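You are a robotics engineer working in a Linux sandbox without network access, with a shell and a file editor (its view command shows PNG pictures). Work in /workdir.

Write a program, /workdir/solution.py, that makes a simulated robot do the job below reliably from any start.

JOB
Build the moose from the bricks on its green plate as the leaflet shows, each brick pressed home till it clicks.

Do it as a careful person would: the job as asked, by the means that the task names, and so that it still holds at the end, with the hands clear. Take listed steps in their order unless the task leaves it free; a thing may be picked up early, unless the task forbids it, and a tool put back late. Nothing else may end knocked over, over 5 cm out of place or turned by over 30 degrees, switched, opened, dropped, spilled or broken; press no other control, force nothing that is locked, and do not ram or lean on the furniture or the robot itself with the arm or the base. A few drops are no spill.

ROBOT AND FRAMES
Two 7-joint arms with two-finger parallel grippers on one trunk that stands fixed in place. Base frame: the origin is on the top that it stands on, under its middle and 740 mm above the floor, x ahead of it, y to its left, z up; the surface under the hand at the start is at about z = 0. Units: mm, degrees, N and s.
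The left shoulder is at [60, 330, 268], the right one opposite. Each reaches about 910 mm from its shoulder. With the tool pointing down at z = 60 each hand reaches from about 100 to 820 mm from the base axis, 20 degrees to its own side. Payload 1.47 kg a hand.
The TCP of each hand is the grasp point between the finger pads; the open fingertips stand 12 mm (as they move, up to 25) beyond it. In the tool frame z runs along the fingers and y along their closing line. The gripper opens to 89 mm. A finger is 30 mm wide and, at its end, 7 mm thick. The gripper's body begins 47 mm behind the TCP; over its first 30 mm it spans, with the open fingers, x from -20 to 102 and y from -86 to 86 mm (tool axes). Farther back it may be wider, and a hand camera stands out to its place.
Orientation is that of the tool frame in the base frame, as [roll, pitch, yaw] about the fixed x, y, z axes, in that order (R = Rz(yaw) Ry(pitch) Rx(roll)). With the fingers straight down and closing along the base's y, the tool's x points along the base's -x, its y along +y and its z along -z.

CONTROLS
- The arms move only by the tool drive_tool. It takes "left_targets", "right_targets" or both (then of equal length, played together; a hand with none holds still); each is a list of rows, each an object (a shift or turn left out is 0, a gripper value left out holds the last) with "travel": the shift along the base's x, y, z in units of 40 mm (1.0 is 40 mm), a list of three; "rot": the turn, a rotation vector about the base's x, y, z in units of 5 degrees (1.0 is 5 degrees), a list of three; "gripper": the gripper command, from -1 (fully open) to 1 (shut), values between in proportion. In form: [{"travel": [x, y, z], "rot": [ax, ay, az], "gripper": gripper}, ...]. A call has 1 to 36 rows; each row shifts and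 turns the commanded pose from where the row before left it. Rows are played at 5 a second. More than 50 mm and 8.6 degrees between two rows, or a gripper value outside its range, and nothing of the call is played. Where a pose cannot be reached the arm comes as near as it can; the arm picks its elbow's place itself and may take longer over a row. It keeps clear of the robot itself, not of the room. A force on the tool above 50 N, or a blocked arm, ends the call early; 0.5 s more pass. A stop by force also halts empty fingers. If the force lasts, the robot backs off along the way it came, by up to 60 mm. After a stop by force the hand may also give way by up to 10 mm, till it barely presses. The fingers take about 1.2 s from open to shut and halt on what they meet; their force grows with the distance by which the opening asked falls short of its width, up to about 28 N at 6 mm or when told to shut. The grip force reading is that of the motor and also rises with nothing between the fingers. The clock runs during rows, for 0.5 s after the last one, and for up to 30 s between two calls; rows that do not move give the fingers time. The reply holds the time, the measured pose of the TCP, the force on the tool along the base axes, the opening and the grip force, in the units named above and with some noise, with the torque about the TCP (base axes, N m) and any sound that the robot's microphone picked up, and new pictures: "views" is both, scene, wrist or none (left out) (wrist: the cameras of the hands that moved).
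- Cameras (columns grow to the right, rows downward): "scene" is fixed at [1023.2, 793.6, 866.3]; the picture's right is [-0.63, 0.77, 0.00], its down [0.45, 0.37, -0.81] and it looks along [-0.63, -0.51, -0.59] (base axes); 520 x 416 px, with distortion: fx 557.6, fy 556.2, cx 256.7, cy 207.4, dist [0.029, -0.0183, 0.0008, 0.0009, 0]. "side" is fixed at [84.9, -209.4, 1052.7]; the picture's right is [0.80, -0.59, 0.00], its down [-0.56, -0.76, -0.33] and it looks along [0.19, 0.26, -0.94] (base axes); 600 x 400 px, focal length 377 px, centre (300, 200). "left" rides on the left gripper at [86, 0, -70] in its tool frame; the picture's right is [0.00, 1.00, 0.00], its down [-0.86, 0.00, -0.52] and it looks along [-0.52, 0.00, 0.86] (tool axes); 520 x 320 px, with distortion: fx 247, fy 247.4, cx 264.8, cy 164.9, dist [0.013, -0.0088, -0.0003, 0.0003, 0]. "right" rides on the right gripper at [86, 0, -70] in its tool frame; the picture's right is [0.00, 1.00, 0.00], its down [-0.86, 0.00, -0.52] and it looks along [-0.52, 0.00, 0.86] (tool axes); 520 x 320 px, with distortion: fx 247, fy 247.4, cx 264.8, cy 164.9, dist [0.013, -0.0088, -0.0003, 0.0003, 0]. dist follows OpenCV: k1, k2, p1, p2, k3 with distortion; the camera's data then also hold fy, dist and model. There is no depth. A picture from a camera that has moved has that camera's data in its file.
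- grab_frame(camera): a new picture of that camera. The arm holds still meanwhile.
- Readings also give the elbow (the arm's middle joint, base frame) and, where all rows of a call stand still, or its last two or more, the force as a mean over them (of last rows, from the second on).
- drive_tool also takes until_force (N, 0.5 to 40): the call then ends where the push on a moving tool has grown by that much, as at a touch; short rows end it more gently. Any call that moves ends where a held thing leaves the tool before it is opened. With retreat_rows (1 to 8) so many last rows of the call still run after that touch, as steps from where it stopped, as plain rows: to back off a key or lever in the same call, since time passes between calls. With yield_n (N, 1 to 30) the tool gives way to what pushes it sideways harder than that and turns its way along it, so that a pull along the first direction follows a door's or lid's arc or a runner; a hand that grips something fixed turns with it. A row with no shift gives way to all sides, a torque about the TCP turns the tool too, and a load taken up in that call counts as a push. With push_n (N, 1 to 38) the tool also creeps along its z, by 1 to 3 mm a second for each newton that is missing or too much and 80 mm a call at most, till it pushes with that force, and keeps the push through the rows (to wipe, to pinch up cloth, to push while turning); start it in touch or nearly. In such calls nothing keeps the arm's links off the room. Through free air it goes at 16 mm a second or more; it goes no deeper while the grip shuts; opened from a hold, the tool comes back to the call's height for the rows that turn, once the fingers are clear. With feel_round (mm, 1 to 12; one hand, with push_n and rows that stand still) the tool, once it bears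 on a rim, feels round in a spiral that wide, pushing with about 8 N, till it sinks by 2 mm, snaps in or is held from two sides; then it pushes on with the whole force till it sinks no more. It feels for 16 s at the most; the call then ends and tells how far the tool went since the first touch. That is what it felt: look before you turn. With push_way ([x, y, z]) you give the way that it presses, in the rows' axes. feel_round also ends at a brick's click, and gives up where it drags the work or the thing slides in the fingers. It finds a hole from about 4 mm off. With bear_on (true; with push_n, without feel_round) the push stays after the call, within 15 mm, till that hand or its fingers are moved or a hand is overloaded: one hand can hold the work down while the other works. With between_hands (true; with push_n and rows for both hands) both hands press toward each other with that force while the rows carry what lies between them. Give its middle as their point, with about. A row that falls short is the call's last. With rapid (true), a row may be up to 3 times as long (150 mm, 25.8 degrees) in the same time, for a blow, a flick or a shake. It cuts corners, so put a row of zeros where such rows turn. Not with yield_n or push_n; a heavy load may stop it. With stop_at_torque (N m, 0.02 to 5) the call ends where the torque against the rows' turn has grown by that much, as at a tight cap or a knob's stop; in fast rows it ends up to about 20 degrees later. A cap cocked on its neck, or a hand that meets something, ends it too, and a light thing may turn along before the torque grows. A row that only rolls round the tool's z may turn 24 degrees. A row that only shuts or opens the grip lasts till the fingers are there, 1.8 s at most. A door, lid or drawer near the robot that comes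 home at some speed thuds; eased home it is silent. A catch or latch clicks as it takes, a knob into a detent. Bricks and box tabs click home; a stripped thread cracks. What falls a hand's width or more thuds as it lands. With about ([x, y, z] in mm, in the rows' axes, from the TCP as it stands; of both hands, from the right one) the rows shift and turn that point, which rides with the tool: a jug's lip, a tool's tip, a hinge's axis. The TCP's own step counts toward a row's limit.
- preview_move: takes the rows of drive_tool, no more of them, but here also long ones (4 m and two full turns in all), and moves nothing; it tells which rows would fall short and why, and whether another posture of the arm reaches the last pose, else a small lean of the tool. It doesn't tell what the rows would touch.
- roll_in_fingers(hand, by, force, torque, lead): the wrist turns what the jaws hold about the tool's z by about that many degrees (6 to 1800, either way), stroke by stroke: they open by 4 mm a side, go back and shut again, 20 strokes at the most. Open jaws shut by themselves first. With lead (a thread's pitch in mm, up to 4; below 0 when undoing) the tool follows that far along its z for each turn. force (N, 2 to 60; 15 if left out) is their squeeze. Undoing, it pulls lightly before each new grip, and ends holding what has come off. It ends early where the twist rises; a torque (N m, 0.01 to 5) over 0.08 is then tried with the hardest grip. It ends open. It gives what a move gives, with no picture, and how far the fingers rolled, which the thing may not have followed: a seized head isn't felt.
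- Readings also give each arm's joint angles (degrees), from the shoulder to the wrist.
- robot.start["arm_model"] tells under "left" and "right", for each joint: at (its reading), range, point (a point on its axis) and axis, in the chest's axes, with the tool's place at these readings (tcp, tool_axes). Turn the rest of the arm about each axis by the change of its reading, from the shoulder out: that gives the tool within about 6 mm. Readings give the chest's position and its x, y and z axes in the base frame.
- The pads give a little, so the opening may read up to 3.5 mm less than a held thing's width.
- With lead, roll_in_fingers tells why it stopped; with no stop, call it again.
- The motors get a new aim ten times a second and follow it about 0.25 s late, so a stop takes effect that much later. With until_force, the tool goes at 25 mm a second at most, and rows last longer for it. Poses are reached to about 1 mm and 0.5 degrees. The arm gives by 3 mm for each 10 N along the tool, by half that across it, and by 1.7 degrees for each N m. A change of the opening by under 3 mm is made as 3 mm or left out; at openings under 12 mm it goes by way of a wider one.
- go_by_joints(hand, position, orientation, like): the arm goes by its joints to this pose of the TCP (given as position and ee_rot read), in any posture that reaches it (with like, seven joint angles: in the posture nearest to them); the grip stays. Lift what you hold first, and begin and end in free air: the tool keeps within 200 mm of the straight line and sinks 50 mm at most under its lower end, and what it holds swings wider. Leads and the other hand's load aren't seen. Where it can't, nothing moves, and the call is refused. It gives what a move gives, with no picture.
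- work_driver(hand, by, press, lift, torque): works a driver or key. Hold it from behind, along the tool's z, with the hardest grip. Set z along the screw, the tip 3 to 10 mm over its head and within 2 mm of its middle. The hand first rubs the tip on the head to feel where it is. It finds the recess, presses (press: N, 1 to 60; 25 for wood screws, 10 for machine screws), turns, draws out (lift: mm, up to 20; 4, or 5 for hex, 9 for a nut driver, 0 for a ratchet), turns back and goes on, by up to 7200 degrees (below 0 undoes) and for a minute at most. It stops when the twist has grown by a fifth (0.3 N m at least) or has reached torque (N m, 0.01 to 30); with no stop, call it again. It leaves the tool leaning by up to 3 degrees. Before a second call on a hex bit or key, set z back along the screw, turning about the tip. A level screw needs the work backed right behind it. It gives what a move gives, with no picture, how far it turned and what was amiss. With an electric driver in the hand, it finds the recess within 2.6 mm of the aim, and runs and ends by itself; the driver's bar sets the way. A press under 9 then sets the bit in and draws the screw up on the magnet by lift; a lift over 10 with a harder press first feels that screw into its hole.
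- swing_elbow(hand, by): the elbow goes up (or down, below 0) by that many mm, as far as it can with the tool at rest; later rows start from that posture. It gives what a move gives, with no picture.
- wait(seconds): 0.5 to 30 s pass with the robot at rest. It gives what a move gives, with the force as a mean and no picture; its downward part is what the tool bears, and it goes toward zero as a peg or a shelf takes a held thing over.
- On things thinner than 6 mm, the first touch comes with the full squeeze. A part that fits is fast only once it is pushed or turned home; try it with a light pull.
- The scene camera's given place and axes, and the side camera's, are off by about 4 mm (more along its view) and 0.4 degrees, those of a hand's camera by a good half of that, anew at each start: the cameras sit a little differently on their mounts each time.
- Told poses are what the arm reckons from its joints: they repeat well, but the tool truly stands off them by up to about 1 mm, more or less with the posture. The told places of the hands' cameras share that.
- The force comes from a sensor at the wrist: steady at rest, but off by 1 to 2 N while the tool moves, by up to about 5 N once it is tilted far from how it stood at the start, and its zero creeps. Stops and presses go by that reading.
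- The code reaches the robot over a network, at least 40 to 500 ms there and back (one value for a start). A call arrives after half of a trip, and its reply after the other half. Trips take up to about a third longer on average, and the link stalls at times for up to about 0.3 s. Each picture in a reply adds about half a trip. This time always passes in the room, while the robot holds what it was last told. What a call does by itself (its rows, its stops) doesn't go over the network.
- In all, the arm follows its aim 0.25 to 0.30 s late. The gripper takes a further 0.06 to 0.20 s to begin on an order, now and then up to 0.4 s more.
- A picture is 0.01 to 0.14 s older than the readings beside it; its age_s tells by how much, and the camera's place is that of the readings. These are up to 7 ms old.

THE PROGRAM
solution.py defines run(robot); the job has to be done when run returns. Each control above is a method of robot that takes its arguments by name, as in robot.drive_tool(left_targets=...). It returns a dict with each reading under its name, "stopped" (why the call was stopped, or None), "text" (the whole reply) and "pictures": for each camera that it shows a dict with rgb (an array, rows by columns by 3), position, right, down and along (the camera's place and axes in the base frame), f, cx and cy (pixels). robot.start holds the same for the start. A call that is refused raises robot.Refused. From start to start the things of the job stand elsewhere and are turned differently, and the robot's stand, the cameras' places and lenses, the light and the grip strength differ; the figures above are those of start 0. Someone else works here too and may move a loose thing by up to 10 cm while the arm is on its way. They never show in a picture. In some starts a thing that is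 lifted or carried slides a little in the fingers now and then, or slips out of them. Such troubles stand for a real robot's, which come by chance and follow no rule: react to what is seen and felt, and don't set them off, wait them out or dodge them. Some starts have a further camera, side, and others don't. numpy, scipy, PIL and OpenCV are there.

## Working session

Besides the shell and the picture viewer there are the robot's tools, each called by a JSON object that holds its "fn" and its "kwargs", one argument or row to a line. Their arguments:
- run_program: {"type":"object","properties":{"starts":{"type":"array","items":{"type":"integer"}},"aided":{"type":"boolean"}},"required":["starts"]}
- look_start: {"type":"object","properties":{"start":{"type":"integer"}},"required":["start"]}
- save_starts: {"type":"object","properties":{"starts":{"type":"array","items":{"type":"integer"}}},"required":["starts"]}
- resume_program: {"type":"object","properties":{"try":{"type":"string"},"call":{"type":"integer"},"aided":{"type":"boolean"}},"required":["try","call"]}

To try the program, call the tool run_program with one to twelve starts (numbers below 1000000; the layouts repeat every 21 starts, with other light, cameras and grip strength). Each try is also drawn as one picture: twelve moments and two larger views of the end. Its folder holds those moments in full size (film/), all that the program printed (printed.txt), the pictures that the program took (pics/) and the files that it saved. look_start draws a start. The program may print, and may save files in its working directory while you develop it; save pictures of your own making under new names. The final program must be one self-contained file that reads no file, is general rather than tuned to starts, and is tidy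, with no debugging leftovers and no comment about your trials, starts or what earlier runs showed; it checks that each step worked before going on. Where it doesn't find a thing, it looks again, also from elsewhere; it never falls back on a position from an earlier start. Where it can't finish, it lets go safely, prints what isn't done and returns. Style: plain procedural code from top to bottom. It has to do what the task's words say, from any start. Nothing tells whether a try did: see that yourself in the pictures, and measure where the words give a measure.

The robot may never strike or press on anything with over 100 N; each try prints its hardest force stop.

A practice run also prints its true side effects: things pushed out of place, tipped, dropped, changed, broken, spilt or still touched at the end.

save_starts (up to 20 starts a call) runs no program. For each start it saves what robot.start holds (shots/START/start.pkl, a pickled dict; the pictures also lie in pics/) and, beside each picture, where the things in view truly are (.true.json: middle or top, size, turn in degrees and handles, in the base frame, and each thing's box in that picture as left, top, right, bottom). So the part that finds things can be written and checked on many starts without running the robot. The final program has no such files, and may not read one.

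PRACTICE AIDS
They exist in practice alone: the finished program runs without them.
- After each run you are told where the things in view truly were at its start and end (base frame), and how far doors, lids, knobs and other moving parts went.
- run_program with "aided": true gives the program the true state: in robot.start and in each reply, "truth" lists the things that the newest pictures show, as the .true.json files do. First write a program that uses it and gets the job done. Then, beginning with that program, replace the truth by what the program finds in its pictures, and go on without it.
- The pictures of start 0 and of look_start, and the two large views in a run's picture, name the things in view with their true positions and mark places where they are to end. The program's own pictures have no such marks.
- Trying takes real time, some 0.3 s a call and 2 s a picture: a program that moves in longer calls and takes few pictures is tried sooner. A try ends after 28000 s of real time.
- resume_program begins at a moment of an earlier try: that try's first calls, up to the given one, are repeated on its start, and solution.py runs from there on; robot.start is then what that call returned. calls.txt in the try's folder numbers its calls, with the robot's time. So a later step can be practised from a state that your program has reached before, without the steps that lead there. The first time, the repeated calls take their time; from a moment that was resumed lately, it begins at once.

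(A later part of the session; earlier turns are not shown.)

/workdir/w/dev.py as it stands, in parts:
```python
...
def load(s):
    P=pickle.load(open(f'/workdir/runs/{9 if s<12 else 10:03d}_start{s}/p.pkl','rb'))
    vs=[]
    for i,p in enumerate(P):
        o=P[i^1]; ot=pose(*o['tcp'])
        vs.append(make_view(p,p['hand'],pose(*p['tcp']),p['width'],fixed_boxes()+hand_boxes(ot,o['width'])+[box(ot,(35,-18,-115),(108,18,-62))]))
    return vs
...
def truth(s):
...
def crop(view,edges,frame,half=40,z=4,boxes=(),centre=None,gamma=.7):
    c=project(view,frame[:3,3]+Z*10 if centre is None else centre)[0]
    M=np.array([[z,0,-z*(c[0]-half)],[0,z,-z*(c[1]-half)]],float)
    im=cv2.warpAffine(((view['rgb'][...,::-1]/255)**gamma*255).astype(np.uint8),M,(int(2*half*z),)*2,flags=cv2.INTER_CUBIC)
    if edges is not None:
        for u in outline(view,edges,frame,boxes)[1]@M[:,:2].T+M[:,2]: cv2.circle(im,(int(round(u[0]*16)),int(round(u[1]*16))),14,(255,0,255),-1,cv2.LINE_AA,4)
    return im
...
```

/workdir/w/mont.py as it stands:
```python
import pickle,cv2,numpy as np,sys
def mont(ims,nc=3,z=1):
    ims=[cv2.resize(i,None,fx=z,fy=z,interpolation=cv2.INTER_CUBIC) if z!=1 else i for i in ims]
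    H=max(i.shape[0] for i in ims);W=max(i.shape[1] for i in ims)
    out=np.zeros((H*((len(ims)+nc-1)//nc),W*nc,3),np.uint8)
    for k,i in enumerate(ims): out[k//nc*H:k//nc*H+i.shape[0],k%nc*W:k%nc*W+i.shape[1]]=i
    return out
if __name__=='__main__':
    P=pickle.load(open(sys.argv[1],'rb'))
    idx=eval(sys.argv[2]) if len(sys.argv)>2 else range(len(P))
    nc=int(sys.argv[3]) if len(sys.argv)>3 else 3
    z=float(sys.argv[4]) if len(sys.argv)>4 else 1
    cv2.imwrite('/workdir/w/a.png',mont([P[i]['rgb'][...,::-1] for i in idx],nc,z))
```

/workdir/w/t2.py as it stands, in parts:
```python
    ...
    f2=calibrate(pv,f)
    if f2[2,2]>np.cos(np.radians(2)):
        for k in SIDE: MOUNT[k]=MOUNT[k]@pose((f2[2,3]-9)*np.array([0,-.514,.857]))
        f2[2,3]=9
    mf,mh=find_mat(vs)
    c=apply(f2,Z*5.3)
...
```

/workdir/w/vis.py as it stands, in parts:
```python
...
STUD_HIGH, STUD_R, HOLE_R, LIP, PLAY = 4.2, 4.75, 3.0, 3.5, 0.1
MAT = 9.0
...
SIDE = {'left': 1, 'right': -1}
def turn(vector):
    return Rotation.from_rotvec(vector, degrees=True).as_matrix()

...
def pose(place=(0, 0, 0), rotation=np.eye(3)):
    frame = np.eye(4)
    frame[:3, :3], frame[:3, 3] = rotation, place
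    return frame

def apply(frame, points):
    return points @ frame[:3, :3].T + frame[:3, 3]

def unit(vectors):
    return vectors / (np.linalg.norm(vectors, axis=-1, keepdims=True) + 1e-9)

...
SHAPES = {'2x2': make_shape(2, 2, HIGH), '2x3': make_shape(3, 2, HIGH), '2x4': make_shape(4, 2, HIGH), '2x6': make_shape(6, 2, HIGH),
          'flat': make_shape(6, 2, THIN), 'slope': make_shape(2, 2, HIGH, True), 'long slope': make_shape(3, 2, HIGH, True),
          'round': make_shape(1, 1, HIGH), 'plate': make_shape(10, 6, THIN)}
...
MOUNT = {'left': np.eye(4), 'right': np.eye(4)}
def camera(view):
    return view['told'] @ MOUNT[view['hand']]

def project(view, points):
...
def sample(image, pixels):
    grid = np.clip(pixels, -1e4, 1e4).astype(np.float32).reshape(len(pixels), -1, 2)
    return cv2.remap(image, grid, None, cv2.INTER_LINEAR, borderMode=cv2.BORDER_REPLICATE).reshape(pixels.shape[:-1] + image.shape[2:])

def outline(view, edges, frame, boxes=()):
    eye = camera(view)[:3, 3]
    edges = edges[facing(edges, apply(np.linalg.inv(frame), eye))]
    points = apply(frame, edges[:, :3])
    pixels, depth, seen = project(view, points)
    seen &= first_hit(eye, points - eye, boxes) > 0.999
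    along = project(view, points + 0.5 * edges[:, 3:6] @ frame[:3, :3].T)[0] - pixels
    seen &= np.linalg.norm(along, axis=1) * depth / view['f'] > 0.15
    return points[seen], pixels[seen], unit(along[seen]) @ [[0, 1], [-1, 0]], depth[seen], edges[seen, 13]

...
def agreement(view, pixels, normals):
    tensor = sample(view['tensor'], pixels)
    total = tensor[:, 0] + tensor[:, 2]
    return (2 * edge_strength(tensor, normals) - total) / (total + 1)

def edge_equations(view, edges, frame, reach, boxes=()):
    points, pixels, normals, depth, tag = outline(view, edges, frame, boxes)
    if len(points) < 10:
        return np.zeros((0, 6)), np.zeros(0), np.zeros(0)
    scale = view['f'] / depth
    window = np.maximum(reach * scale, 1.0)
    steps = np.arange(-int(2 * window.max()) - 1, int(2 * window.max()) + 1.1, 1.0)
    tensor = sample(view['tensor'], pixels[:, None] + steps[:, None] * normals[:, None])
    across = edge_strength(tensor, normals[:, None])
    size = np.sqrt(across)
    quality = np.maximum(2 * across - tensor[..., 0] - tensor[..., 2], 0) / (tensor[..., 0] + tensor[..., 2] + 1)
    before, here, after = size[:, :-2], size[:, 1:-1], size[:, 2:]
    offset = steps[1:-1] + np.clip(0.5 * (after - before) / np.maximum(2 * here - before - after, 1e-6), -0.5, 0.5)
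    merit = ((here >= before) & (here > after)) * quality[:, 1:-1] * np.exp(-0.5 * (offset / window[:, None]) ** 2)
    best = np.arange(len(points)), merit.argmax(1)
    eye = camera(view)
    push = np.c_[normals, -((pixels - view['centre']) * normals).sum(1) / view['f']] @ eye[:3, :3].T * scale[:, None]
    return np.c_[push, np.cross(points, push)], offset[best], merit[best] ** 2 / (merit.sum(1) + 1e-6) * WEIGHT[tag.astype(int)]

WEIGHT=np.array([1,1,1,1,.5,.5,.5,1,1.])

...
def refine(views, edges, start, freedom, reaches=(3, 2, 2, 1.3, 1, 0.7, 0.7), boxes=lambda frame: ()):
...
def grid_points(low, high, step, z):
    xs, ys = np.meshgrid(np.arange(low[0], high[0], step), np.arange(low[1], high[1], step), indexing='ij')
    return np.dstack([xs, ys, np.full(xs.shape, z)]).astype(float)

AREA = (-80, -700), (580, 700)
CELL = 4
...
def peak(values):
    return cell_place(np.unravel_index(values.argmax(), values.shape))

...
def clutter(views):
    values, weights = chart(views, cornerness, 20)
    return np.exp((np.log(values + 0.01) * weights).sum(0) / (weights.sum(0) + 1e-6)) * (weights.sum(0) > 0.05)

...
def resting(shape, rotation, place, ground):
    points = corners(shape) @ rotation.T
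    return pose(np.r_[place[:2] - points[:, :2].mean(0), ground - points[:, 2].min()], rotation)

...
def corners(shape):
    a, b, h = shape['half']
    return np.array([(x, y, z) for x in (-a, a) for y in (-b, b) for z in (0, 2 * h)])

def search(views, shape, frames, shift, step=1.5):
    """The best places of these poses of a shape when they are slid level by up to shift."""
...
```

View /workdir/w/a.png

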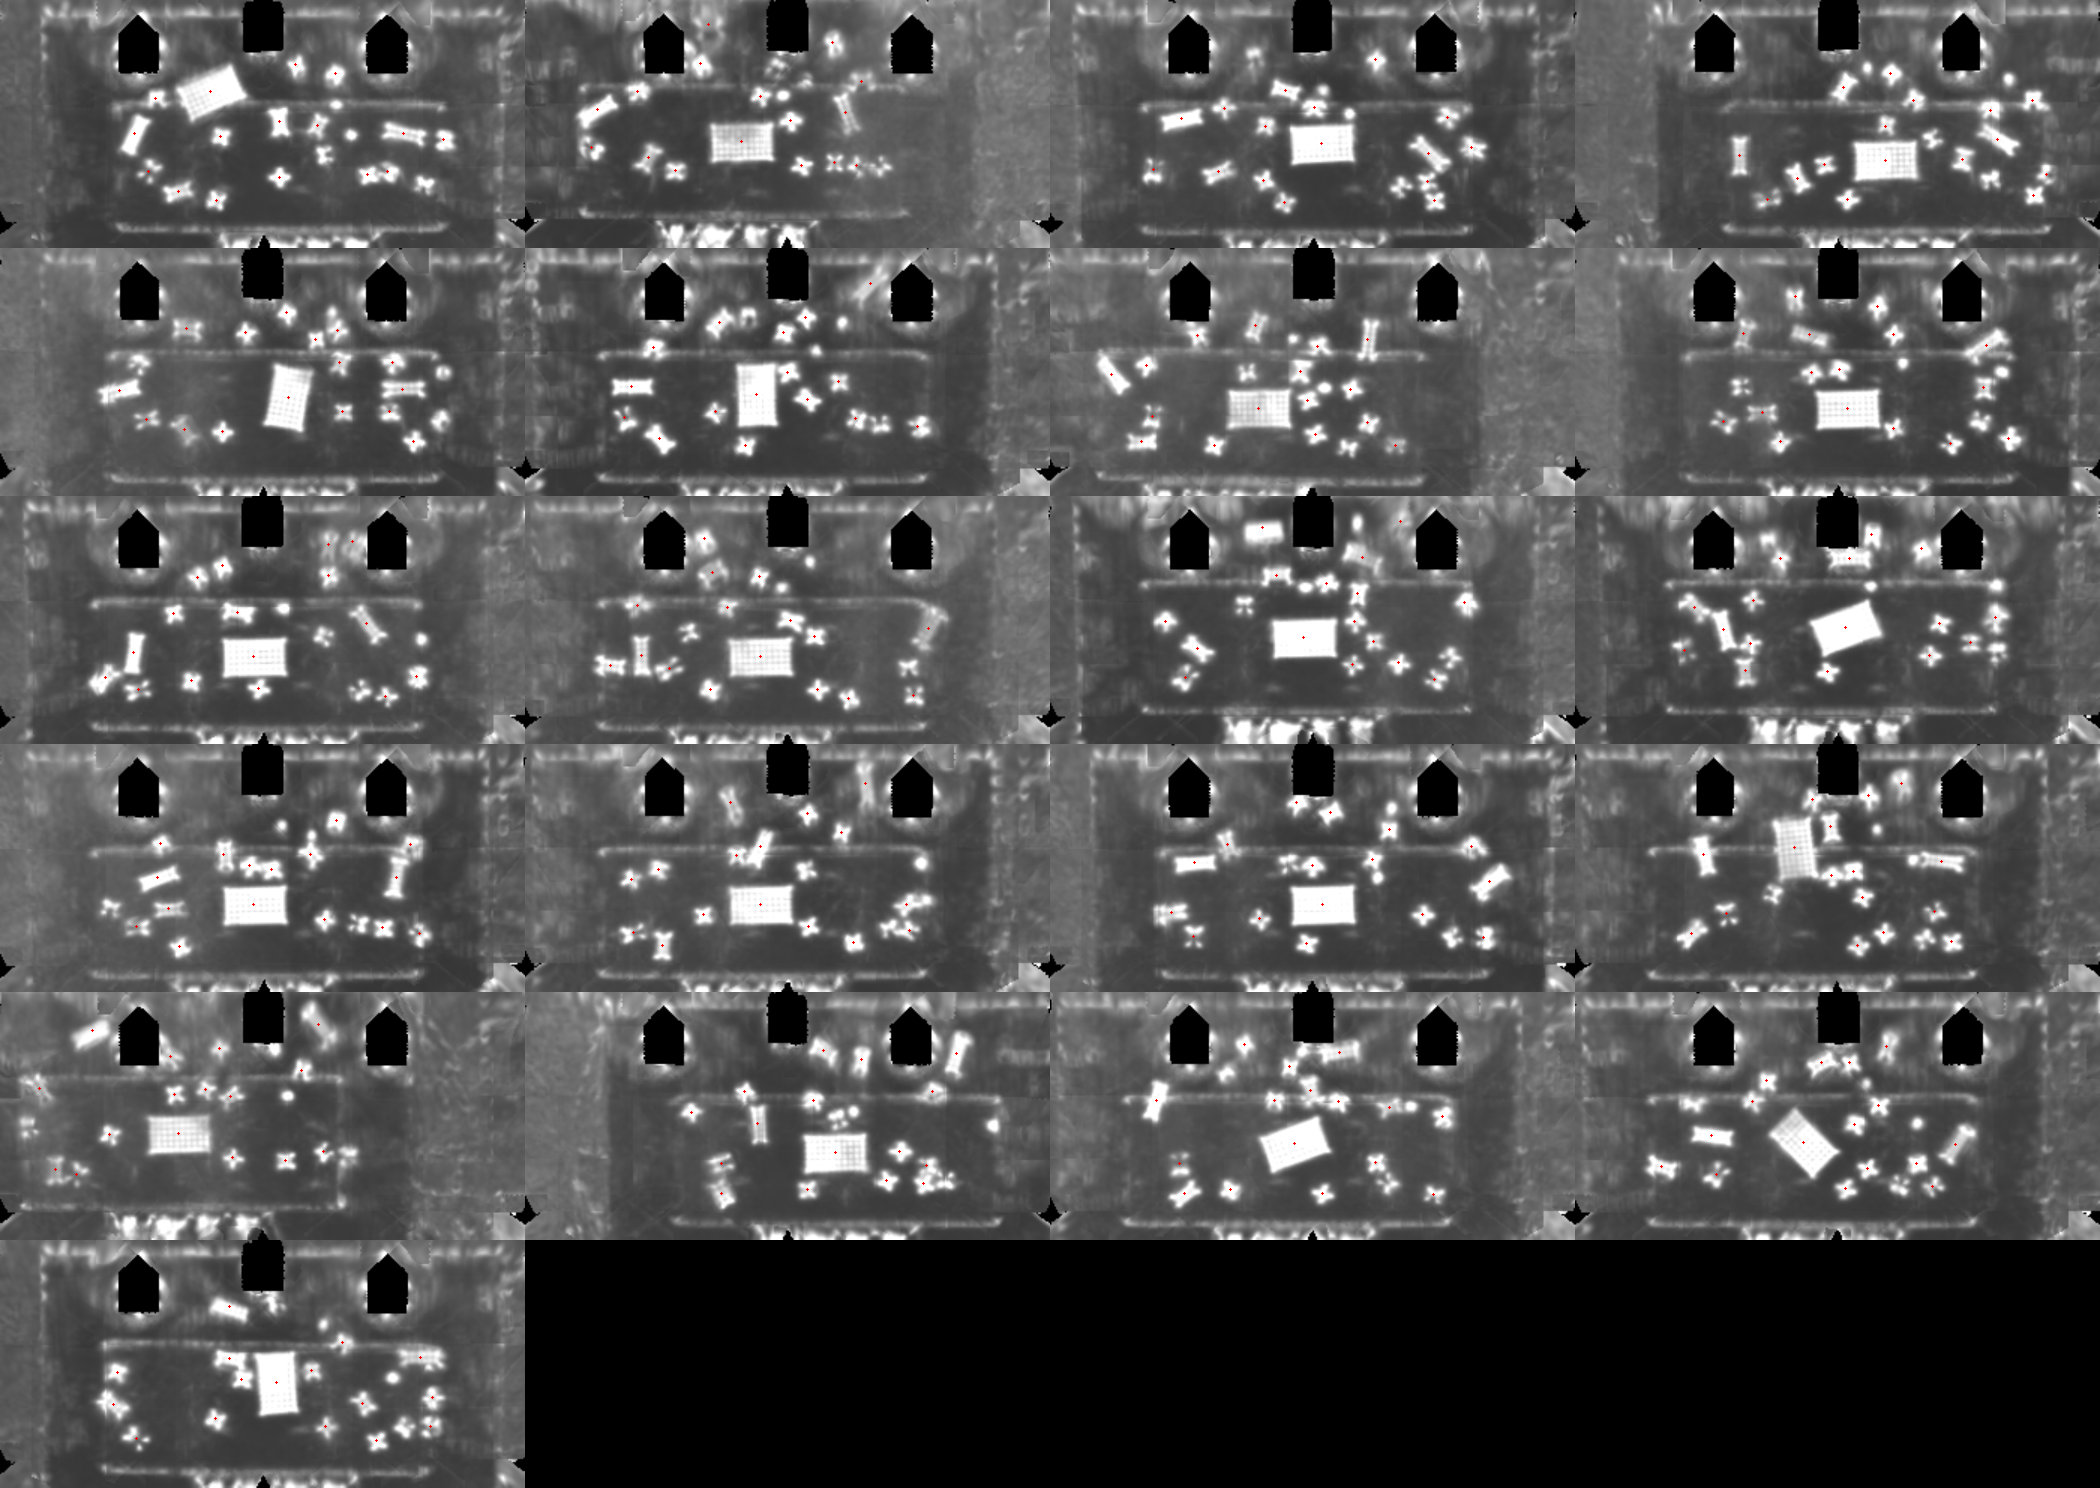

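```bash
cd /workdir; cat >> w/vis.py <<'E'

def fit_score(views, edges, frame, boxes=()):
    total, weight = 0, 1e-6
    for view in views:
        points, pixels, normals, depth, shares = outline(view, edges, frame, boxes)
        if len(points):
            total, weight = total + agreement(view, pixels, normals) @ shares, weight + shares.sum()
    return total / weight, weight

def off_mat(mat, points):
    """How far points lie outside the mat (below 0: inside)."""
    frame, half = mat
    return (np.abs(apply(np.linalg.inv(frame), points)[..., :2]) - half).max(-1)

def stances(shape, place, mat, toppled=False):
    """The poses in which a piece may rest around a place, in groups of like height."""
    frame, half = mat
    radius = np.hypot(*shape['half'][:2])
    gap = off_mat(mat, place)
    bases = [(np.eye(3), shape['repeat'])]
    if shape['long'] == 1:
        bases.append((turn(Y * 90), 360))
    groups = []
    for base, repeat in bases:
        spins = [turn(Z * yaw) @ base for yaw in np.linspace(0, repeat, max(1, round(repeat * radius / 260)), endpoint=False)]
        for ground in [0.0] * int(gap > -10) + [MAT] * int(gap < radius):
            groups.append([resting(shape, spin, place, ground) for spin in spins])
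        local = apply(np.linalg.inv(frame), place)
        for axis in (0, 1):
            if abs(abs(local[axis]) - half[axis]) < radius + 10 and gap < radius + 10:
                hinge = np.cross(Z, frame[:3, axis] * np.sign(local[axis]))
                for tilt in (11, 23):
                    groups.append([resting(shape, turn(hinge * tilt) @ spin, place, 0) for spin in spins])
    return groups

def lit_views(views, place, most=5):
    ring = place + 18 * np.array([[0, 0, 0], X, Y, -X, -Y])
    rated = []
    for k, view in enumerate(views):
        pixels, depth, seen = project(view, ring)
        if seen.mean() > 0.5:
            light = sample(view['rgb'], pixels).mean()
            rated.append((-seen.mean() ** 2 * min(light + 5, 50) ** 0.5 / np.linalg.norm(camera(view)[:3, 3] - place), k))
    return [views[k] for _, k in sorted(rated)[:most]]

def identify(views, place, mat, names):
    views = lit_views(views, place + Z * 18)
    if len(views) < 2:
        return []
    rough = []
    for name in names:
        shape = SHAPES[name]
        for group in stances(shape, place, mat):
            rough += [(score, name, frame) for score, frame in search(views[:4], shape, np.array(group), shape['half'][0] + 6)[:1]]
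    rough.sort(key=lambda item: -item[0])
    results = []
    for k, (score, name, frame) in enumerate(rough):
        if score < 0.6 * rough[0][0] or sum(other[1] == name for other in rough[:k]) >= 3:
            continue
        shape = SHAPES[name]
        level = abs(off_mat(mat, frame[:3, 3])) > np.hypot(*shape['half'][:2]) + 5
        frame = refine(views, shape['edges'], frame, [5, 5, 1, 0.3, 0.3, 10] if level else [5, 5, 3, 6, 6, 10], (2.5, 2, 1.5, 1, 1))
        quality, weight = fit_score(views, shape['edges'], frame)
        results.append({'shape': name, 'pose': frame, 'quality': quality, 'score': quality * np.sqrt(weight / len(views)), 'rough': score})
    return sorted(results, key=lambda item: -item['score'])

def footprint(shape, frame, points):
    """How far points lie outside a piece, seen from above."""
    hull = cv2.convexHull(apply(frame, corners(shape))[:, :2].astype(np.float32))[:, 0]
    sides = unit(np.roll(hull, -1, 0) - hull) @ [[0, -1], [1, 0]]
    return ((points[..., None, :2] - hull) * sides).sum(-1).max(-1)
E
cd w; python3 - <<'E'
s=open('vis.py').read()
s=s.replace('''    seen &= np.linalg.norm(along, axis=1) * depth / view['f'] > 0.15
    return points[seen], pixels[seen], unit(along[seen]) @ [[0, 1], [-1, 0]], depth[seen], edges[seen, 13]''','''    shares = WEIGHT[edges[:, 13].astype(int)] * np.linalg.norm(along, axis=1) * 2 * depth / view['f']
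    if TAGS is not None: shares=edges[:,13]
    return points[seen], pixels[seen], unit(along[seen]) @ [[0, 1], [-1, 0]], depth[seen], shares[seen]''')
s=s.replace("points, pixels, normals, depth, tag = outline","points, pixels, normals, depth, shares = outline").replace("* WEIGHT[tag.astype(int)]\n","* shares\n").replace("WEIGHT=np.array","TAGS=None\nWEIGHT=np.array")
open('vis.py','w').write(s)
E
cat > t4.py <<'E'
from dev import *
import time
cal=pickle.load(open('cal.pkl','rb'))
names=[n for n in SHAPES if n!='plate']
for s in map(int,sys.argv[1:]):
    t0=time.time()
    MOUNT.update(cal[s]['MOUNT']); mat=cal[s]['mat']
    vs=load(s); T=truth(s)
    c=cv2.GaussianBlur(clutter(vs),(0,0),1.5); pts=grid_points(*AREA,CELL,0)
    c[footprint(SHAPES['plate'],cal[s]['plate'],pts)<14]=0
    for x,y,r in [(60,330,78),(60,-330,78),(0,0,62)]: c[np.hypot(pts[...,0]-x,pts[...,1]-y)<r]=0
    c[(pts[...,0]<-45)|(pts[...,0]>mat[0][0,3]+150)|(off_mat(mat,pts)>260)|(np.abs(pts[...,1]-mat[0][1,3])>510)]=0
    out=[]
    for k in range(40):
        p=peak(c); v=c.max()
        r=identify(vs,p,mat,names)
        c[np.linalg.norm(pts-p,axis=-1)<22]=0
        if not r: continue
        b=r[0]; ce=apply(b['pose'],Z*(SHAPES[b['shape']]['height']+STUD_HIGH)/2)
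        if b['quality']>.15: c[footprint(SHAPES[b['shape']],b['pose'],pts)<14]=0
        t=min(T,key=lambda t:np.linalg.norm(t['centre']-ce)); d=np.linalg.norm(t['centre']-ce)
        alt=next((x for x in r if x['shape']!=b['shape']),None)
        if d<25: t['hit']=1
        print(s,k,'%.3f'%v,p[:2],b['shape'],'q %.2f s %.1f r %.1f'%(b['quality'],b['score'],b['rough']),'tilt %.0f z %.1f'%(np.degrees(np.arccos(b['pose'][2,2])),b['pose'][2,3]),('alt %s %.1f'%(alt['shape'],alt['score'])) if alt else '',
           ('   == %s %s %s tilt %d'%('OK' if t['shape']==b['shape'] and d<2.5 else 'BAD '+t['shape'],t['colour'],np.round(ce-t['centre'],1),t['tilt'])) if d<25 else '')
        out.append(r)
    print(s,'missed',[(t['shape'],t['colour'],t['centre']) for t in T if 'hit' not in t and t['shape']!='plate'],'%.0fs'%(time.time()-t0))
    pickle.dump(out,open(f'det{s}.pkl','wb'))
E
export OMP_NUM_THREADS=1 OPENBLAS_NUM_THREADS=1; python3 t4.py 1 > o1.txt & python3 t4.py 0 > o0.txt; wait; cat o0.txt o1.txt
```

```text
0 0 0.357 [ 312. -356.] flat q 0.76 s 12.7 r 18.2 tilt 1 z 6.3     == OK beige [-0.8  0.1 -2.4] tilt 0
0 1 0.353 [220.  48.] 2x4 q 0.73 s 10.8 r 13.4 tilt 0 z 5.9 alt 2x6 8.1    == BAD 2x4 brown [-0.7  0.1 -3.4] tilt 0
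0 2 0.331 [120. 200.] 2x2 q 0.66 s 7.6 r 11.2 tilt 0 z -2.6 alt slope 6.4    == BAD 2x2 grey [ 0.3 -0.5 -2.9] tilt 0
0 3 0.319 [400.  44.] 2x2 q 0.77 s 9.0 r 12.0 tilt 0 z 6.2 alt slope 6.7    == BAD 2x2 brown [-0.7 -0.3 -3.1] tilt 0
0 4 0.318 [408. 440.] slope q 0.66 s 6.7 r 9.2 tilt 0 z 6.6 alt 2x2 5.1 
0 5 0.305 [280. 236.] round q 0.76 s 5.3 r 7.3 tilt 0 z 6.3  
0 6 0.298 [372. 344.] slope q 0.69 s 7.6 r 10.0 tilt 0 z 6.5 alt 2x2 5.7    == BAD slope brown [-0.6 -0.6 -2.8] tilt 0
0 7 0.298 [388. 288.] 2x2 q 0.68 s 8.1 r 9.3 tilt 0 z 5.7 alt 2x3 5.9    == BAD 2x2 white [-0.5  0.  -3.6] tilt 0
0 8 0.296 [ 292. -108.] 2x2 q 0.64 s 7.2 r 10.5 tilt 0 z 6.4 alt slope 6.0    == BAD 2x2 brown [-0.7 -0.2 -2.9] tilt 0
0 9 0.291 [ 176. -288.] 2x2 q 0.68 s 8.0 r 9.1 tilt 20 z 2.8 alt 2x3 6.4    == OK grey [-0.9  0.4 -2.2] tilt 20
0 10 0.291 [280. 484.] 2x2 q 0.55 s 6.1 r 9.7 tilt 28 z 4.3 alt slope 5.7    == BAD 2x2 yellow [ 0.1  0.7 -3.4] tilt 29
0 11 0.274 [324. 156.] slope q 0.70 s 7.6 r 10.1 tilt 0 z 7.6 alt 2x2 6.1 
0 12 0.265 [96. 84.] 2x2 q 0.66 s 7.6 r 10.1 tilt 0 z -3.0 alt slope 6.6    == BAD 2x2 brown [-0.5  0.3 -3.3] tilt 0
0 13 0.256 [ 444. -128.] 2x2 q 0.70 s 8.1 r 9.9 tilt 0 z 5.9 alt slope 5.8    == BAD 2x2 white [-0.8 -0.2 -3.4] tilt 0
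0 14 0.250 [276. 416.] 2x6 q 0.68 s 11.2 r 13.8 tilt 0 z 5.2 alt 2x4 8.7    == BAD 2x6 brown [-0.7  0.2 -4.1] tilt 0
0 15 0.245 [196. 196.] round q 0.49 s 3.5 r 5.0 tilt 1 z 6.4 alt 2x6 3.4 
0 16 0.241 [ 428. -252.] 2x4 q 0.67 s 9.0 r 9.9 tilt 0 z 5.7 alt 2x3 7.0    == BAD 2x4 brown [-0.7 -0.1 -3.6] tilt 0
0 18 0.218 [236. 148.] 2x3 q 0.65 s 8.6 r 10.2 tilt 0 z 5.7 alt 2x4 6.9    == BAD 2x3 brown [-0.5  0.1 -3.6] tilt 0
0 19 0.197 [ 356. -300.] long slope q 0.66 s 7.5 r 11.6 tilt 0 z 6.6 alt flat 5.9    == BAD long slope black [-0.6 -0.2 -2.7] tilt 0
0 21 0.145 [ -40. -452.] flat q 0.18 s 2.9 r 4.3 tilt 0 z 0.6 alt 2x6 2.2 
0 22 0.130 [ -44. -192.] flat q 0.18 s 2.8 r 5.6 tilt 0 z -0.0 alt 2x6 2.4 
0 23 0.124 [ -44. -160.] flat q 0.18 s 2.8 r 5.1 tilt 0 z 1.2 alt 2x6 2.3 
0 24 0.122 [-44. 452.] flat q 0.13 s 2.2 r 3.0 tilt 0 z 0.0 alt 2x6 2.0 
0 25 0.118 [-44. 512.] slope q 0.25 s 2.5 r 2.6 tilt 0 z 0.4 alt flat 2.3 
0 26 0.118 [60. 28.] 2x6 q 0.28 s 4.3 r 4.9 tilt 0 z -2.3 alt flat 3.0 
0 27 0.115 [ 48. 252.] 2x6 q 0.25 s 4.2 r 5.5 tilt 0 z -3.5 alt flat 2.3 
0 28 0.113 [-44. 112.] flat q 0.18 s 2.7 r 5.7 tilt 0 z 0.7 alt 2x6 2.3 
0 29 0.110 [ -44. -384.] flat q 0.15 s 2.2 r 2.6 tilt 0 z -0.1 alt 2x6 1.9 
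0 31 0.106 [148. 188.] 2x3 q 0.40 s 5.3 r 7.4 tilt 0 z -2.7 alt 2x4 4.8    == BAD 2x2 grey [ 4.8  6.6 -3. ] tilt 0
0 32 0.106 [ 196. -316.] flat q 0.42 s 6.8 r 8.1 tilt 1 z 7.0 alt 2x3 5.7 
0 33 0.105 [ -44. -252.] flat q 0.15 s 2.3 r 4.3 tilt 0 z 2.2 alt 2x6 2.1 
0 34 0.104 [-44. 196.] flat q 0.19 s 2.8 r 5.0 tilt 0 z 0.2 alt 2x6 2.5 
0 35 0.102 [-44. 136.] flat q 0.19 s 2.9 r 5.2 tilt 0 z 0.4 alt 2x6 2.5 
0 37 0.100 [  32. -256.] flat q 0.32 s 3.3 r 3.6 tilt 0 z 0.2 alt 2x4 2.8 
0 38 0.099 [-44. 476.] flat q 0.14 s 2.2 r 3.1 tilt 0 z 0.4 alt 2x6 2.0 
0 missed [] 18s
1 0 0.340 [  88. -232.] 2x2 q 0.58 s 6.7 r 11.0 tilt 0 z 0.3 alt slope 5.9    == OK grey [-0.2 -1.  -0. ] tilt 0
1 1 0.312 [232.   8.] 2x2 q 0.65 s 7.4 r 12.2 tilt 0 z 9.2 alt slope 5.9    == OK brown [-0.5  0.2 -0.1] tilt 0
1 2 0.311 [172. -12.] round q 0.67 s 4.8 r 8.1 tilt 0 z 10.0 alt 2x6 4.7 
1 3 0.292 [ 236. -540.] flat q 0.58 s 9.6 r 16.0 tilt 2 z 9.3 alt 2x6 8.3    == OK beige [-0.4 -0.3  0.6] tilt 0
1 4 0.287 [ 332. -516.] long slope q 0.57 s 6.5 r 11.0 tilt 2 z 10.7 alt 2x3 5.1    == OK black [ 0.4 -0.3  1.4] tilt 0
1 5 0.257 [ 156. -392.] 2x2 q 0.62 s 7.2 r 12.5 tilt 1 z 9.4 alt slope 6.2    == OK brown [-0.1 -0.3  0.1] tilt 0
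1 6 0.256 [372.  40.] 2x2 q 0.70 s 8.4 r 12.9 tilt 0 z 9.2 alt slope 6.5    == OK brown [ 0.1  0.4 -0.1] tilt 0
1 7 0.244 [ 32. 112.] 2x2 q 0.60 s 7.0 r 12.2 tilt 0 z 0.9 alt slope 6.3    == OK yellow [0.5 1.1 0.6] tilt 0
1 8 0.242 [168. -76.] 2x2 q 0.60 s 7.2 r 9.6 tilt 1 z 9.4 alt 2x3 5.3    == OK grey [-0.5  0.1  0.1] tilt 0
1 9 0.220 [ 368. -300.] 2x2 q 0.61 s 7.2 r 10.4 tilt 0 z 10.6 alt slope 5.4    == OK white [ 0.4 -0.2  1.3] tilt 0
1 10 0.219 [184. 136.] 2x6 q 0.52 s 8.5 r 12.1 tilt 0 z 8.4 alt 2x4 7.2    == OK brown [-0.2  0.4 -0.9] tilt 0
1 11 0.195 [364. 172.] slope q 0.59 s 6.1 r 7.9 tilt 0 z 9.4 alt long slope 4.9    == OK brown [0.  0.2 0.1] tilt 0
1 12 0.185 [ 356. -388.] 2x4 q 0.59 s 8.5 r 14.7 tilt 0 z 10.0 alt 2x3 6.4    == OK brown [ 0.6 -0.6  0.7] tilt 0
1 13 0.183 [ 84. -32.] slope q 0.45 s 4.8 r 6.6 tilt 0 z 0.8 alt 2x2 3.6 
1 14 0.172 [364. 260.] slope q 0.58 s 6.2 r 9.5 tilt 0 z 9.3 alt long slope 4.9 
1 15 0.167 [152. 172.] 2x6 q 0.37 s 6.1 r 6.1 tilt 3 z 6.4 alt 2x3 5.7    == BAD 2x6 brown [-15.   -4.8  -2.9] tilt 0
1 16 0.162 [140.  48.] flat q 0.22 s 3.7 r 4.9 tilt 10 z 6.3 alt round 3.1 
1 17 0.161 [ -24. -184.] 2x4 q 0.40 s 5.1 r 8.0 tilt 0 z -0.5 alt 2x3 4.2    == OK brown [-0.4 -0.9 -0.8] tilt 0
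1 18 0.159 [340. 136.] 2x2 q 0.61 s 6.8 r 9.3 tilt 0 z 9.3 alt slope 5.1    == OK white [ 0.1 -0.1  0. ] tilt 0
1 19 0.155 [124. 180.] 2x3 q 0.44 s 5.7 r 7.8 tilt 20 z 4.9 alt 2x4 4.5    == OK brown [-0.9  0.4 -1.1] tilt 21
1 20 0.154 [  52. -252.] 2x3 q 0.37 s 4.7 r 5.9 tilt 0 z -0.1 alt long slope 4.5    == BAD 2x2 grey [-7.1 -5.4 -0.4] tilt 0
1 21 0.147 [ 60. -20.] long slope q 0.31 s 3.1 r 5.5 tilt 0 z 1.7 alt flat 2.7 
1 23 0.139 [ 68. 116.] 2x3 q 0.34 s 4.5 r 7.2 tilt 0 z 1.2 alt long slope 4.0    == BAD 2x2 yellow [9.  4.1 0.9] tilt 0
1 24 0.137 [ -36. -396.] 2x6 q 0.16 s 2.3 r 2.6 tilt 0 z -0.3 alt flat 2.2 
1 25 0.133 [ -44. -220.] 2x4 q 0.37 s 5.0 r 8.1 tilt 0 z -0.2 alt 2x3 3.9    == OK brown [-0.3 -0.7 -0.5] tilt 0
1 27 0.131 [ 112. -212.] 2x2 q 0.58 s 6.7 r 9.7 tilt 0 z 0.2 alt slope 5.9    == OK grey [-0.2 -1.  -0.1] tilt 0
1 29 0.111 [ 156. -368.] 2x4 q 0.34 s 5.0 r 8.5 tilt 3 z 10.5 alt 2x3 4.9    == BAD 2x2 brown [-16.2  -3.7   1.1] tilt 0
1 30 0.111 [ 160. -432.] flat q 0.30 s 4.7 r 7.0 tilt 3 z 9.9 alt 2x3 4.7 
1 31 0.107 [ -20. -412.] flat q 0.14 s 2.2 r 2.9 tilt 0 z -0.3 alt 2x6 1.8 
1 32 0.101 [ 104. -264.] 2x3 q 0.40 s 5.3 r 7.7 tilt 0 z -0.1 alt long slope 5.2    == BAD 2x2 grey [-7.1 -5.6 -0.4] tilt 0
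1 33 0.097 [ 156. -548.] flat q 0.57 s 9.1 r 9.5 tilt 7 z 7.7 alt 2x6 5.8    == OK beige [-0.8 -0.1 -1. ] tilt 0
1 34 0.095 [172. -36.] 2x4 q 0.33 s 5.0 r 6.3 tilt 1 z 9.0 alt 2x3 4.9    == BAD 2x2 grey [-14.5   7.8  -0.3] tilt 0
1 35 0.091 [64. 16.] slope q 0.64 s 3.3 r 3.7 tilt 0 z -1.2 alt 2x3 2.5 
1 36 0.091 [  60. -408.] 2x6 q 0.14 s 2.4 r 4.1 tilt 6 z 1.0 alt flat 2.1 
1 37 0.091 [144. 236.] 2x4 q 0.31 s 4.5 r 5.6 tilt 20 z 5.3 alt 2x6 4.4    == BAD 2x3 brown [-1.3  8.6 -0.7] tilt 21
1 38 0.091 [ 260. -552.] flat q 0.58 s 9.6 r 15.8 tilt 2 z 9.4 alt 2x6 8.3    == OK beige [-0.4 -0.3  0.7] tilt 0
1 39 0.090 [  4. 112.] long slope q 0.45 s 5.2 r 9.2 tilt 0 z 0.0 alt 2x3 5.0    == BAD 2x2 yellow [-7.3 -1.2 -0.3] tilt 0
1 missed [] 26s
```

```bash
cd /workdir/w; python3 - <<'E'
s=open('t2.py').read()
s=s.replace('''    if f2[2,2]>np.cos(np.radians(2)):
        for k in SIDE: MOUNT[k]=MOUNT[k]@pose((f2[2,3]-9)*np.array([0,-.514,.857]))
        f2[2,3]=9
''','''    e=f2[2,3]-9 if f2[2,2]>np.cos(np.radians(2)) else apply(f2,corners(SHAPES['plate']))[:,2].min()
    for k in SIDE: MOUNT[k]=MOUNT[k]@pose(e*np.array([0,-.514,.857]))
    f2[2,3]-=e
''')
open('t2.py','w').write(s)
s=open('t4.py').read()
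s=s.replace("if b['quality']>.15: c[footprint(SHAPES[b['shape']],b['pose'],pts)<14]=0","if b['quality']>.38: c[footprint(SHAPES[b['shape']],b['pose'],pts)<18]=0")
open('t4.py','w').write(s)
s=open('vis.py').read()
s=s.replace("'score': quality * np.sqrt(weight / len(views)), 'rough': score}","'score': (quality - 0.2) * np.sqrt(weight / len(views)), 'rough': score, 'w':weight / len(views)}").replace("score < 0.6 * rough[0][0]","score < 0.45 * rough[0][0]")
open('vis.py','w').write(s)
E
export OMP_NUM_THREADS=1 OPENBLAS_NUM_THREADS=1; python3 t2.py >/dev/null; python3 t4.py 0 2 4 6 8 10 12 14 16 18 20 > o0.txt & python3 t4.py 1 3 5 7 9 11 13 15 17 19 > o1.txt; wait; grep -h missed o0.txt o1.txt
```

```text
0 missed [] 22s
2 missed [] 24s
4 missed [] 25s
6 missed [] 21s
8 missed [] 21s
10 missed [] 22s
12 missed [] 23s
14 missed [] 22s
16 missed [] 24s
18 missed [] 22s
20 missed [] 17s
1 missed [] 27s
3 missed [] 23s
5 missed [] 19s
7 missed [] 20s
9 missed [] 24s
11 missed [] 25s
13 missed [] 19s
15 missed [] 19s
17 missed [] 20s
19 missed [] 18s
```

```bash
cd /workdir/w; cat > t5.py <<'E'
from dev import *
from collections import Counter
cal=pickle.load(open('cal.pkl','rb'))
def overlap(a,b):
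    A,B=SHAPES[a['shape']],SHAPES[b['shape']]
    g=np.array([(x,y,.5) for x in np.linspace(-.85,.85,7) for y in (-.8,0,.8)])*A['half']*[1,1,2]
    return (footprint(B,b['pose'],apply(a['pose'],g))<-2).any()
want=Counter({'2x2':8,'2x3':1,'2x4':2,'2x6':1,'flat':1,'slope':3,'long slope':1,'round':2})
ims=[];allacc={}
for s in range(21):
    D=sorted([x for r in pickle.load(open(f'det{s}.pkl','rb')) for x in r],key=lambda x:-x['score']); T=truth(s)
    acc=[]
    for x in D:
        if not any(overlap(x,y) or overlap(y,x) for y in acc): acc.append(x)
    got=Counter(); line=[]; rej=[]; keep=[]
    for x in acc:
        ce=apply(x['pose'],Z*(SHAPES[x['shape']]['height']+STUD_HIGH)/2)
        if got[x['shape']]<want[x['shape']]:
            got[x['shape']]+=1; keep.append(x)
            t=min(T,key=lambda t:np.linalg.norm(t['centre']-ce)); d=np.linalg.norm(t['centre']-ce)
            tilt=np.degrees(np.arccos(x['pose'][2,2]))
            if d<20:
                x['colour']=t['colour']
                if t['shape']!=x['shape'] or d>2.5 or abs(tilt-t['tilt'])>3: line.append(f"BAD {x['shape']}/{t['shape']} {np.round(ce-t['centre'],1)} tilt {tilt:.0f}/{t['tilt']}")
            elif x['shape'] not in('round','slope'): line.append(f"FALSE {x['shape']} {np.round(ce)}")
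            else: x['colour']='beige'; line.append(f"{x['shape']}{np.round(ce).astype(int).tolist()} t{tilt:.0f} s{x['score']:.1f}")
        else: rej.append(x)
    allacc[s]=keep
    print(s,'min %.1f'%min(x['score'] for x in keep if x['shape']!='round'),'rej',[(x['shape'],round(float(x['score']),1)) for x in rej[:2]],dict(want-got),'; '.join(line))
pickle.dump(allacc,open('acc.pkl','wb'))
E
python3 t5.py
```

```text
0 min 3.9 rej [('slope', 1.6), ('flat', 1.5)] {} slope[331, 165, 22] t0 s5.5; slope[414, 428, 22] t0 s4.7; round[278, 235, 21] t0 s3.9; round[198, 196, 20] t4 s2.1
1 min 2.5 rej [('slope', 2.2), ('2x6', 1.1)] {} slope[362, 246, 21] t0 s4.0; round[174, -13, 22] t0 s3.4; slope[97, -30, 12] t0 s2.7; round[129, 49, 6] t90 s1.7
2 min 3.3 rej [('flat', 3.1), ('slope', 2.3)] {} slope[419, 236, 22] t0 s4.8; slope[68, -157, 12] t0 s3.3; round[221, 97, 21] t3 s3.2; round[157, 25, 12] t0 s2.2
3 min 2.6 rej [('slope', 2.4), ('long slope', 0.8)] {} slope[288, 254, 23] t0 s5.6; slope[400, 407, 22] t0 s5.4; BAD flat/flat [-3.4  1.8 -2.9] tilt 3/0; BAD long slope/long slope [-2.6 -0.3 -0.2] tilt 0/0; round[127, 452, 13] t0 s2.5; round[96, 78, 11] t0 s1.7
4 min 4.0 rej [('slope', 3.3), ('slope', 2.6)] {'2x2': 1} slope[230, -330, 23] t2 s4.6; BAD slope/2x2 [-1.1 -0.6  0.3] tilt 0/0; round[86, 184, 12] t0 s1.8; round[246, 476, 8] t90 s1.3
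5 min 4.0 rej [('long slope', 1.7), ('flat', 1.0)] {} slope[388, 245, 22] t0 s4.7; slope[100, -105, 12] t0 s4.0; round[113, 145, 11] t0 s2.8; round[189, 73, 12] t2 s2.8
6 min 1.1 rej [('2x3', 2.0), ('2x4', 0.8)] {} slope[249, -176, 21] t0 s4.7; BAD 2x6/2x6 [-0.5  3.3 -3.8] tilt 6/6; round[292, 29, 20] t0 s3.6; BAD 2x2/2x2 [-0.   2.4  2.3] tilt 0/0; slope[453, 92, 21] t0 s3.0; round[158, -53, 11] t0 s2.8; BAD 2x2/2x2 [-2.4  1.5  1.5] tilt 0/0
7 min 2.9 rej [('flat', 4.7), ('slope', 3.9)] {'2x2': 1} FALSE flat [347.  90.  15.]; slope[379, 379, 22] t0 s4.9; slope[288, -259, 20] t0 s4.3; BAD 2x4/2x4 [ 0.  -0.6 -2.6] tilt 0/0; round[226, 172, 21] t0 s3.6; round[249, 436, 20] t0 s3.1
8 min -0.1 rej [('flat', 4.5), ('slope', 4.4)] {'2x2': 2} slope[437, 258, 22] t0 s4.7; slope[293, 161, 22] t0 s4.4; round[218, 54, 21] t3 s2.7; round[299, 420, 12] t4 s1.6; FALSE 2x3 [  60. -281.   12.]
9 min 3.3 rej [('slope', 2.9), ('round', 0.8)] {} slope[377, 320, 21] t0 s4.9; slope[283, -266, 22] t0 s4.5; round[161, -17, 12] t0 s2.3; round[90, 56, 12] t0 s2.3
10 min 3.8 rej [('slope', 2.9), ('slope', 2.6)] {'2x2': 1} slope[210, -182, 23] t0 s5.0; slope[349, 365, 22] t0 s4.3; round[163, -20, 21] t1 s3.4; round[-17, 117, 11] t0 s2.6
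11 min 2.4 rej [('round', 1.0), ('slope', 0.6)] {} BAD flat/flat [ 0.1 -0.6  2.5] tilt 0/0; slope[334, 424, 18] t22 s3.3; round[158, 86, 20] t3 s2.6; round[153, 423, 11] t0 s2.6; slope[27, -189, 12] t0 s2.4
12 min 3.4 rej [('slope', 2.5), ('flat', 1.1)] {} BAD flat/flat [ 1.2  1.7 -2. ] tilt 0/0; BAD 2x4/2x4 [ 1.6  1.3 -2.4] tilt 0/0; BAD 2x4/2x4 [-0.3  2.3 -3.9] tilt 0/0; BAD 2x2/2x2 [-0.   1.6 -4. ] tilt 16/15; slope[397, 253, 22] t0 s5.1; slope[357, -406, 19] t0 s4.8; round[159, 129, 11] t0 s2.3; round[133, 48, 12] t0 s2.1
13 min 3.3 rej [('slope', 2.1), ('round', 0.6)] {} slope[255, 50, 22] t0 s4.8; BAD 2x2/2x2 [-1.9 -0.4 -1.8] tilt 0/0; slope[412, 269, 20] t0 s4.7; BAD 2x6/2x6 [ 0.7 -1.6  2.5] tilt 0/0; round[334, 370, 11] t1 s2.2; round[236, 353, 20] t2 s2.1
14 min 4.0 rej [('slope', 1.9), ('flat', 0.7)] {} slope[435, 373, 21] t0 s5.8; slope[238, -66, 22] t0 s5.1; round[275, 172, 21] t0 s3.6; round[87, 210, 12] t0 s3.1
15 min 4.3 rej [('flat', 2.4), ('long slope', 2.0)] {} slope[319, -174, 22] t0 s4.7; slope[440, 231, 22] t0 s4.5; round[229, 199, 20] t0 s3.1; round[143, 103, 11] t0 s1.9
16 min 2.4 rej [('slope', 2.1), ('slope', 2.1)] {'2x2': 1} BAD slope/slope [0.1 0.1 4.4] tilt 0/0; BAD 2x2/2x2 [-1.3  1.2  2.5] tilt 18/17; BAD 2x6/2x6 [-1.8 -1.   3.5] tilt 0/0; BAD slope/2x2 [-0.3  0.4  0.5] tilt 0/0; round[197, 64, 22] t0 s2.6; round[69, 30, 14] t0 s2.4; slope[278, -625, 21] t1 s2.4
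17 min 2.8 rej [('slope', 2.2), ('round', 0.8)] {} slope[259, 133, 21] t0 s5.2; slope[420, 418, 22] t0 s4.9; BAD 2x2/2x2 [-0.8  1.3 -4.8] tilt 13/16; BAD long slope/long slope [-0.2 -0.5 -2.6] tilt 0/0; round[238, 174, 21] t0 s3.8; BAD 2x4/2x4 [-0.7  0.6 -3.6] tilt 0/0; round[275, 545, 21] t1 s3.2; BAD 2x2/2x2 [-0.9  1.2 -2.1] tilt 0/0
18 min 3.9 rej [('long slope', 1.1), ('long slope', 0.8)] {} slope[428, 199, 21] t0 s4.7; round[224, 259, 20] t0 s4.2; slope[127, -239, 12] t0 s3.9; round[75, -29, 12] t0 s2.8
19 min 3.8 rej [('round', 0.7), ('long slope', 0.7)] {} slope[433, 164, 23] t0 s3.9; slope[214, -386, 21] t2 s3.8; round[269, 210, 23] t0 s3.2; round[160, 74, 13] t0 s2.4
20 min 2.8 rej [('slope', 3.0), ('flat', 1.3)] {} BAD long slope/long slope [ 0.4 -0.4  3. ] tilt 0/0; slope[418, 378, 21] t0 s5.0; BAD 2x2/2x2 [ 0.5 -0.9  2.4] tilt 0/0; slope[84, 31, 13] t0 s4.0; round[286, 345, 21] t0 s3.4; round[141, 162, 12] t0 s2.3
```

```bash
cd /workdir/w; cat > t6.py <<'E'
from dev import *
from collections import defaultdict
cal=pickle.load(open('cal.pkl','rb')); A=pickle.load(open('acc.pkl','rb'))
R=defaultdict(list); ims=[]
for s in [1,2,4,8,10,16,6,12]:
    MOUNT.update(cal[s]['MOUNT']); vs=load(s)
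    for x in A[s]:
        if 'colour' not in x: continue
        e=SHAPES[x['shape']]['edges']
        for v in lit_views(vs,x['pose'][:3,3]+Z*18,4):
            f=refine([v],e,x['pose'],[2,2,.3,.1,.1,1],(1.5,1,1))
            V.TAGS=1; p,px,n,d,tag=outline(v,e,f); V.TAGS=None
            if len(p)<5: continue
            a=agreement(v,px,n)
            for t in np.unique(tag): R[(x['shape']=='round',int(t))].append(a[tag==t].mean())
    for s2,p in {4:[(0,0)],16:[(0,0)]}.get(s,[]):
        for t in truth(s):
            for x in A[s]:
                if t['shape']=='2x2' and x['shape']=='slope' and np.linalg.norm(x['pose'][:2,3]-t['centre'][:2])<5:
                    for v in lit_views(vs,x['pose'][:3,3]+Z*18,4): ims+=[crop(v,None,x['pose'],32,4),crop(v,SHAPES['slope']['edges'],x['pose'],32,4)]
    for x in A[s]:
        if x['shape']=='round' and x['score']<1.9:
            for v in lit_views(vs,x['pose'][:3,3]+Z*18,4): ims+=[crop(v,None,x['pose'],21.3,6),crop(v,SHAPES['round']['edges'],x['pose'],21.3,6)]
for k in sorted(R): print(k,len(R[k]),np.round(np.percentile(R[k],[10,50,90]),2))
cv2.imwrite('/workdir/w/a.png',mont(ims[:48],8))
E
python3 t6.py
```

```text
(False, 0) 519 [0.52 0.78 0.9 ]
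(False, 1) 519 [0.52 0.84 0.94]
(False, 2) 519 [0.17 0.53 0.84]
(False, 3) 127 [-0.14  0.06  0.56]
(False, 4) 519 [0.18 0.38 0.54]
(False, 5) 519 [0.18 0.49 0.77]
(False, 6) 519 [0.24 0.6  0.82]
(False, 8) 127 [0.5  0.84 0.94]
(True, 0) 64 [0.32 0.54 0.85]
(True, 1) 64 [0.26 0.91 0.95]
(True, 2) 64 [0.34 0.55 0.72]
(True, 4) 64 [0.17 0.37 0.55]
(True, 5) 61 [0.25 0.69 0.85]
(True, 6) 61 [0.29 0.6  0.84]
```

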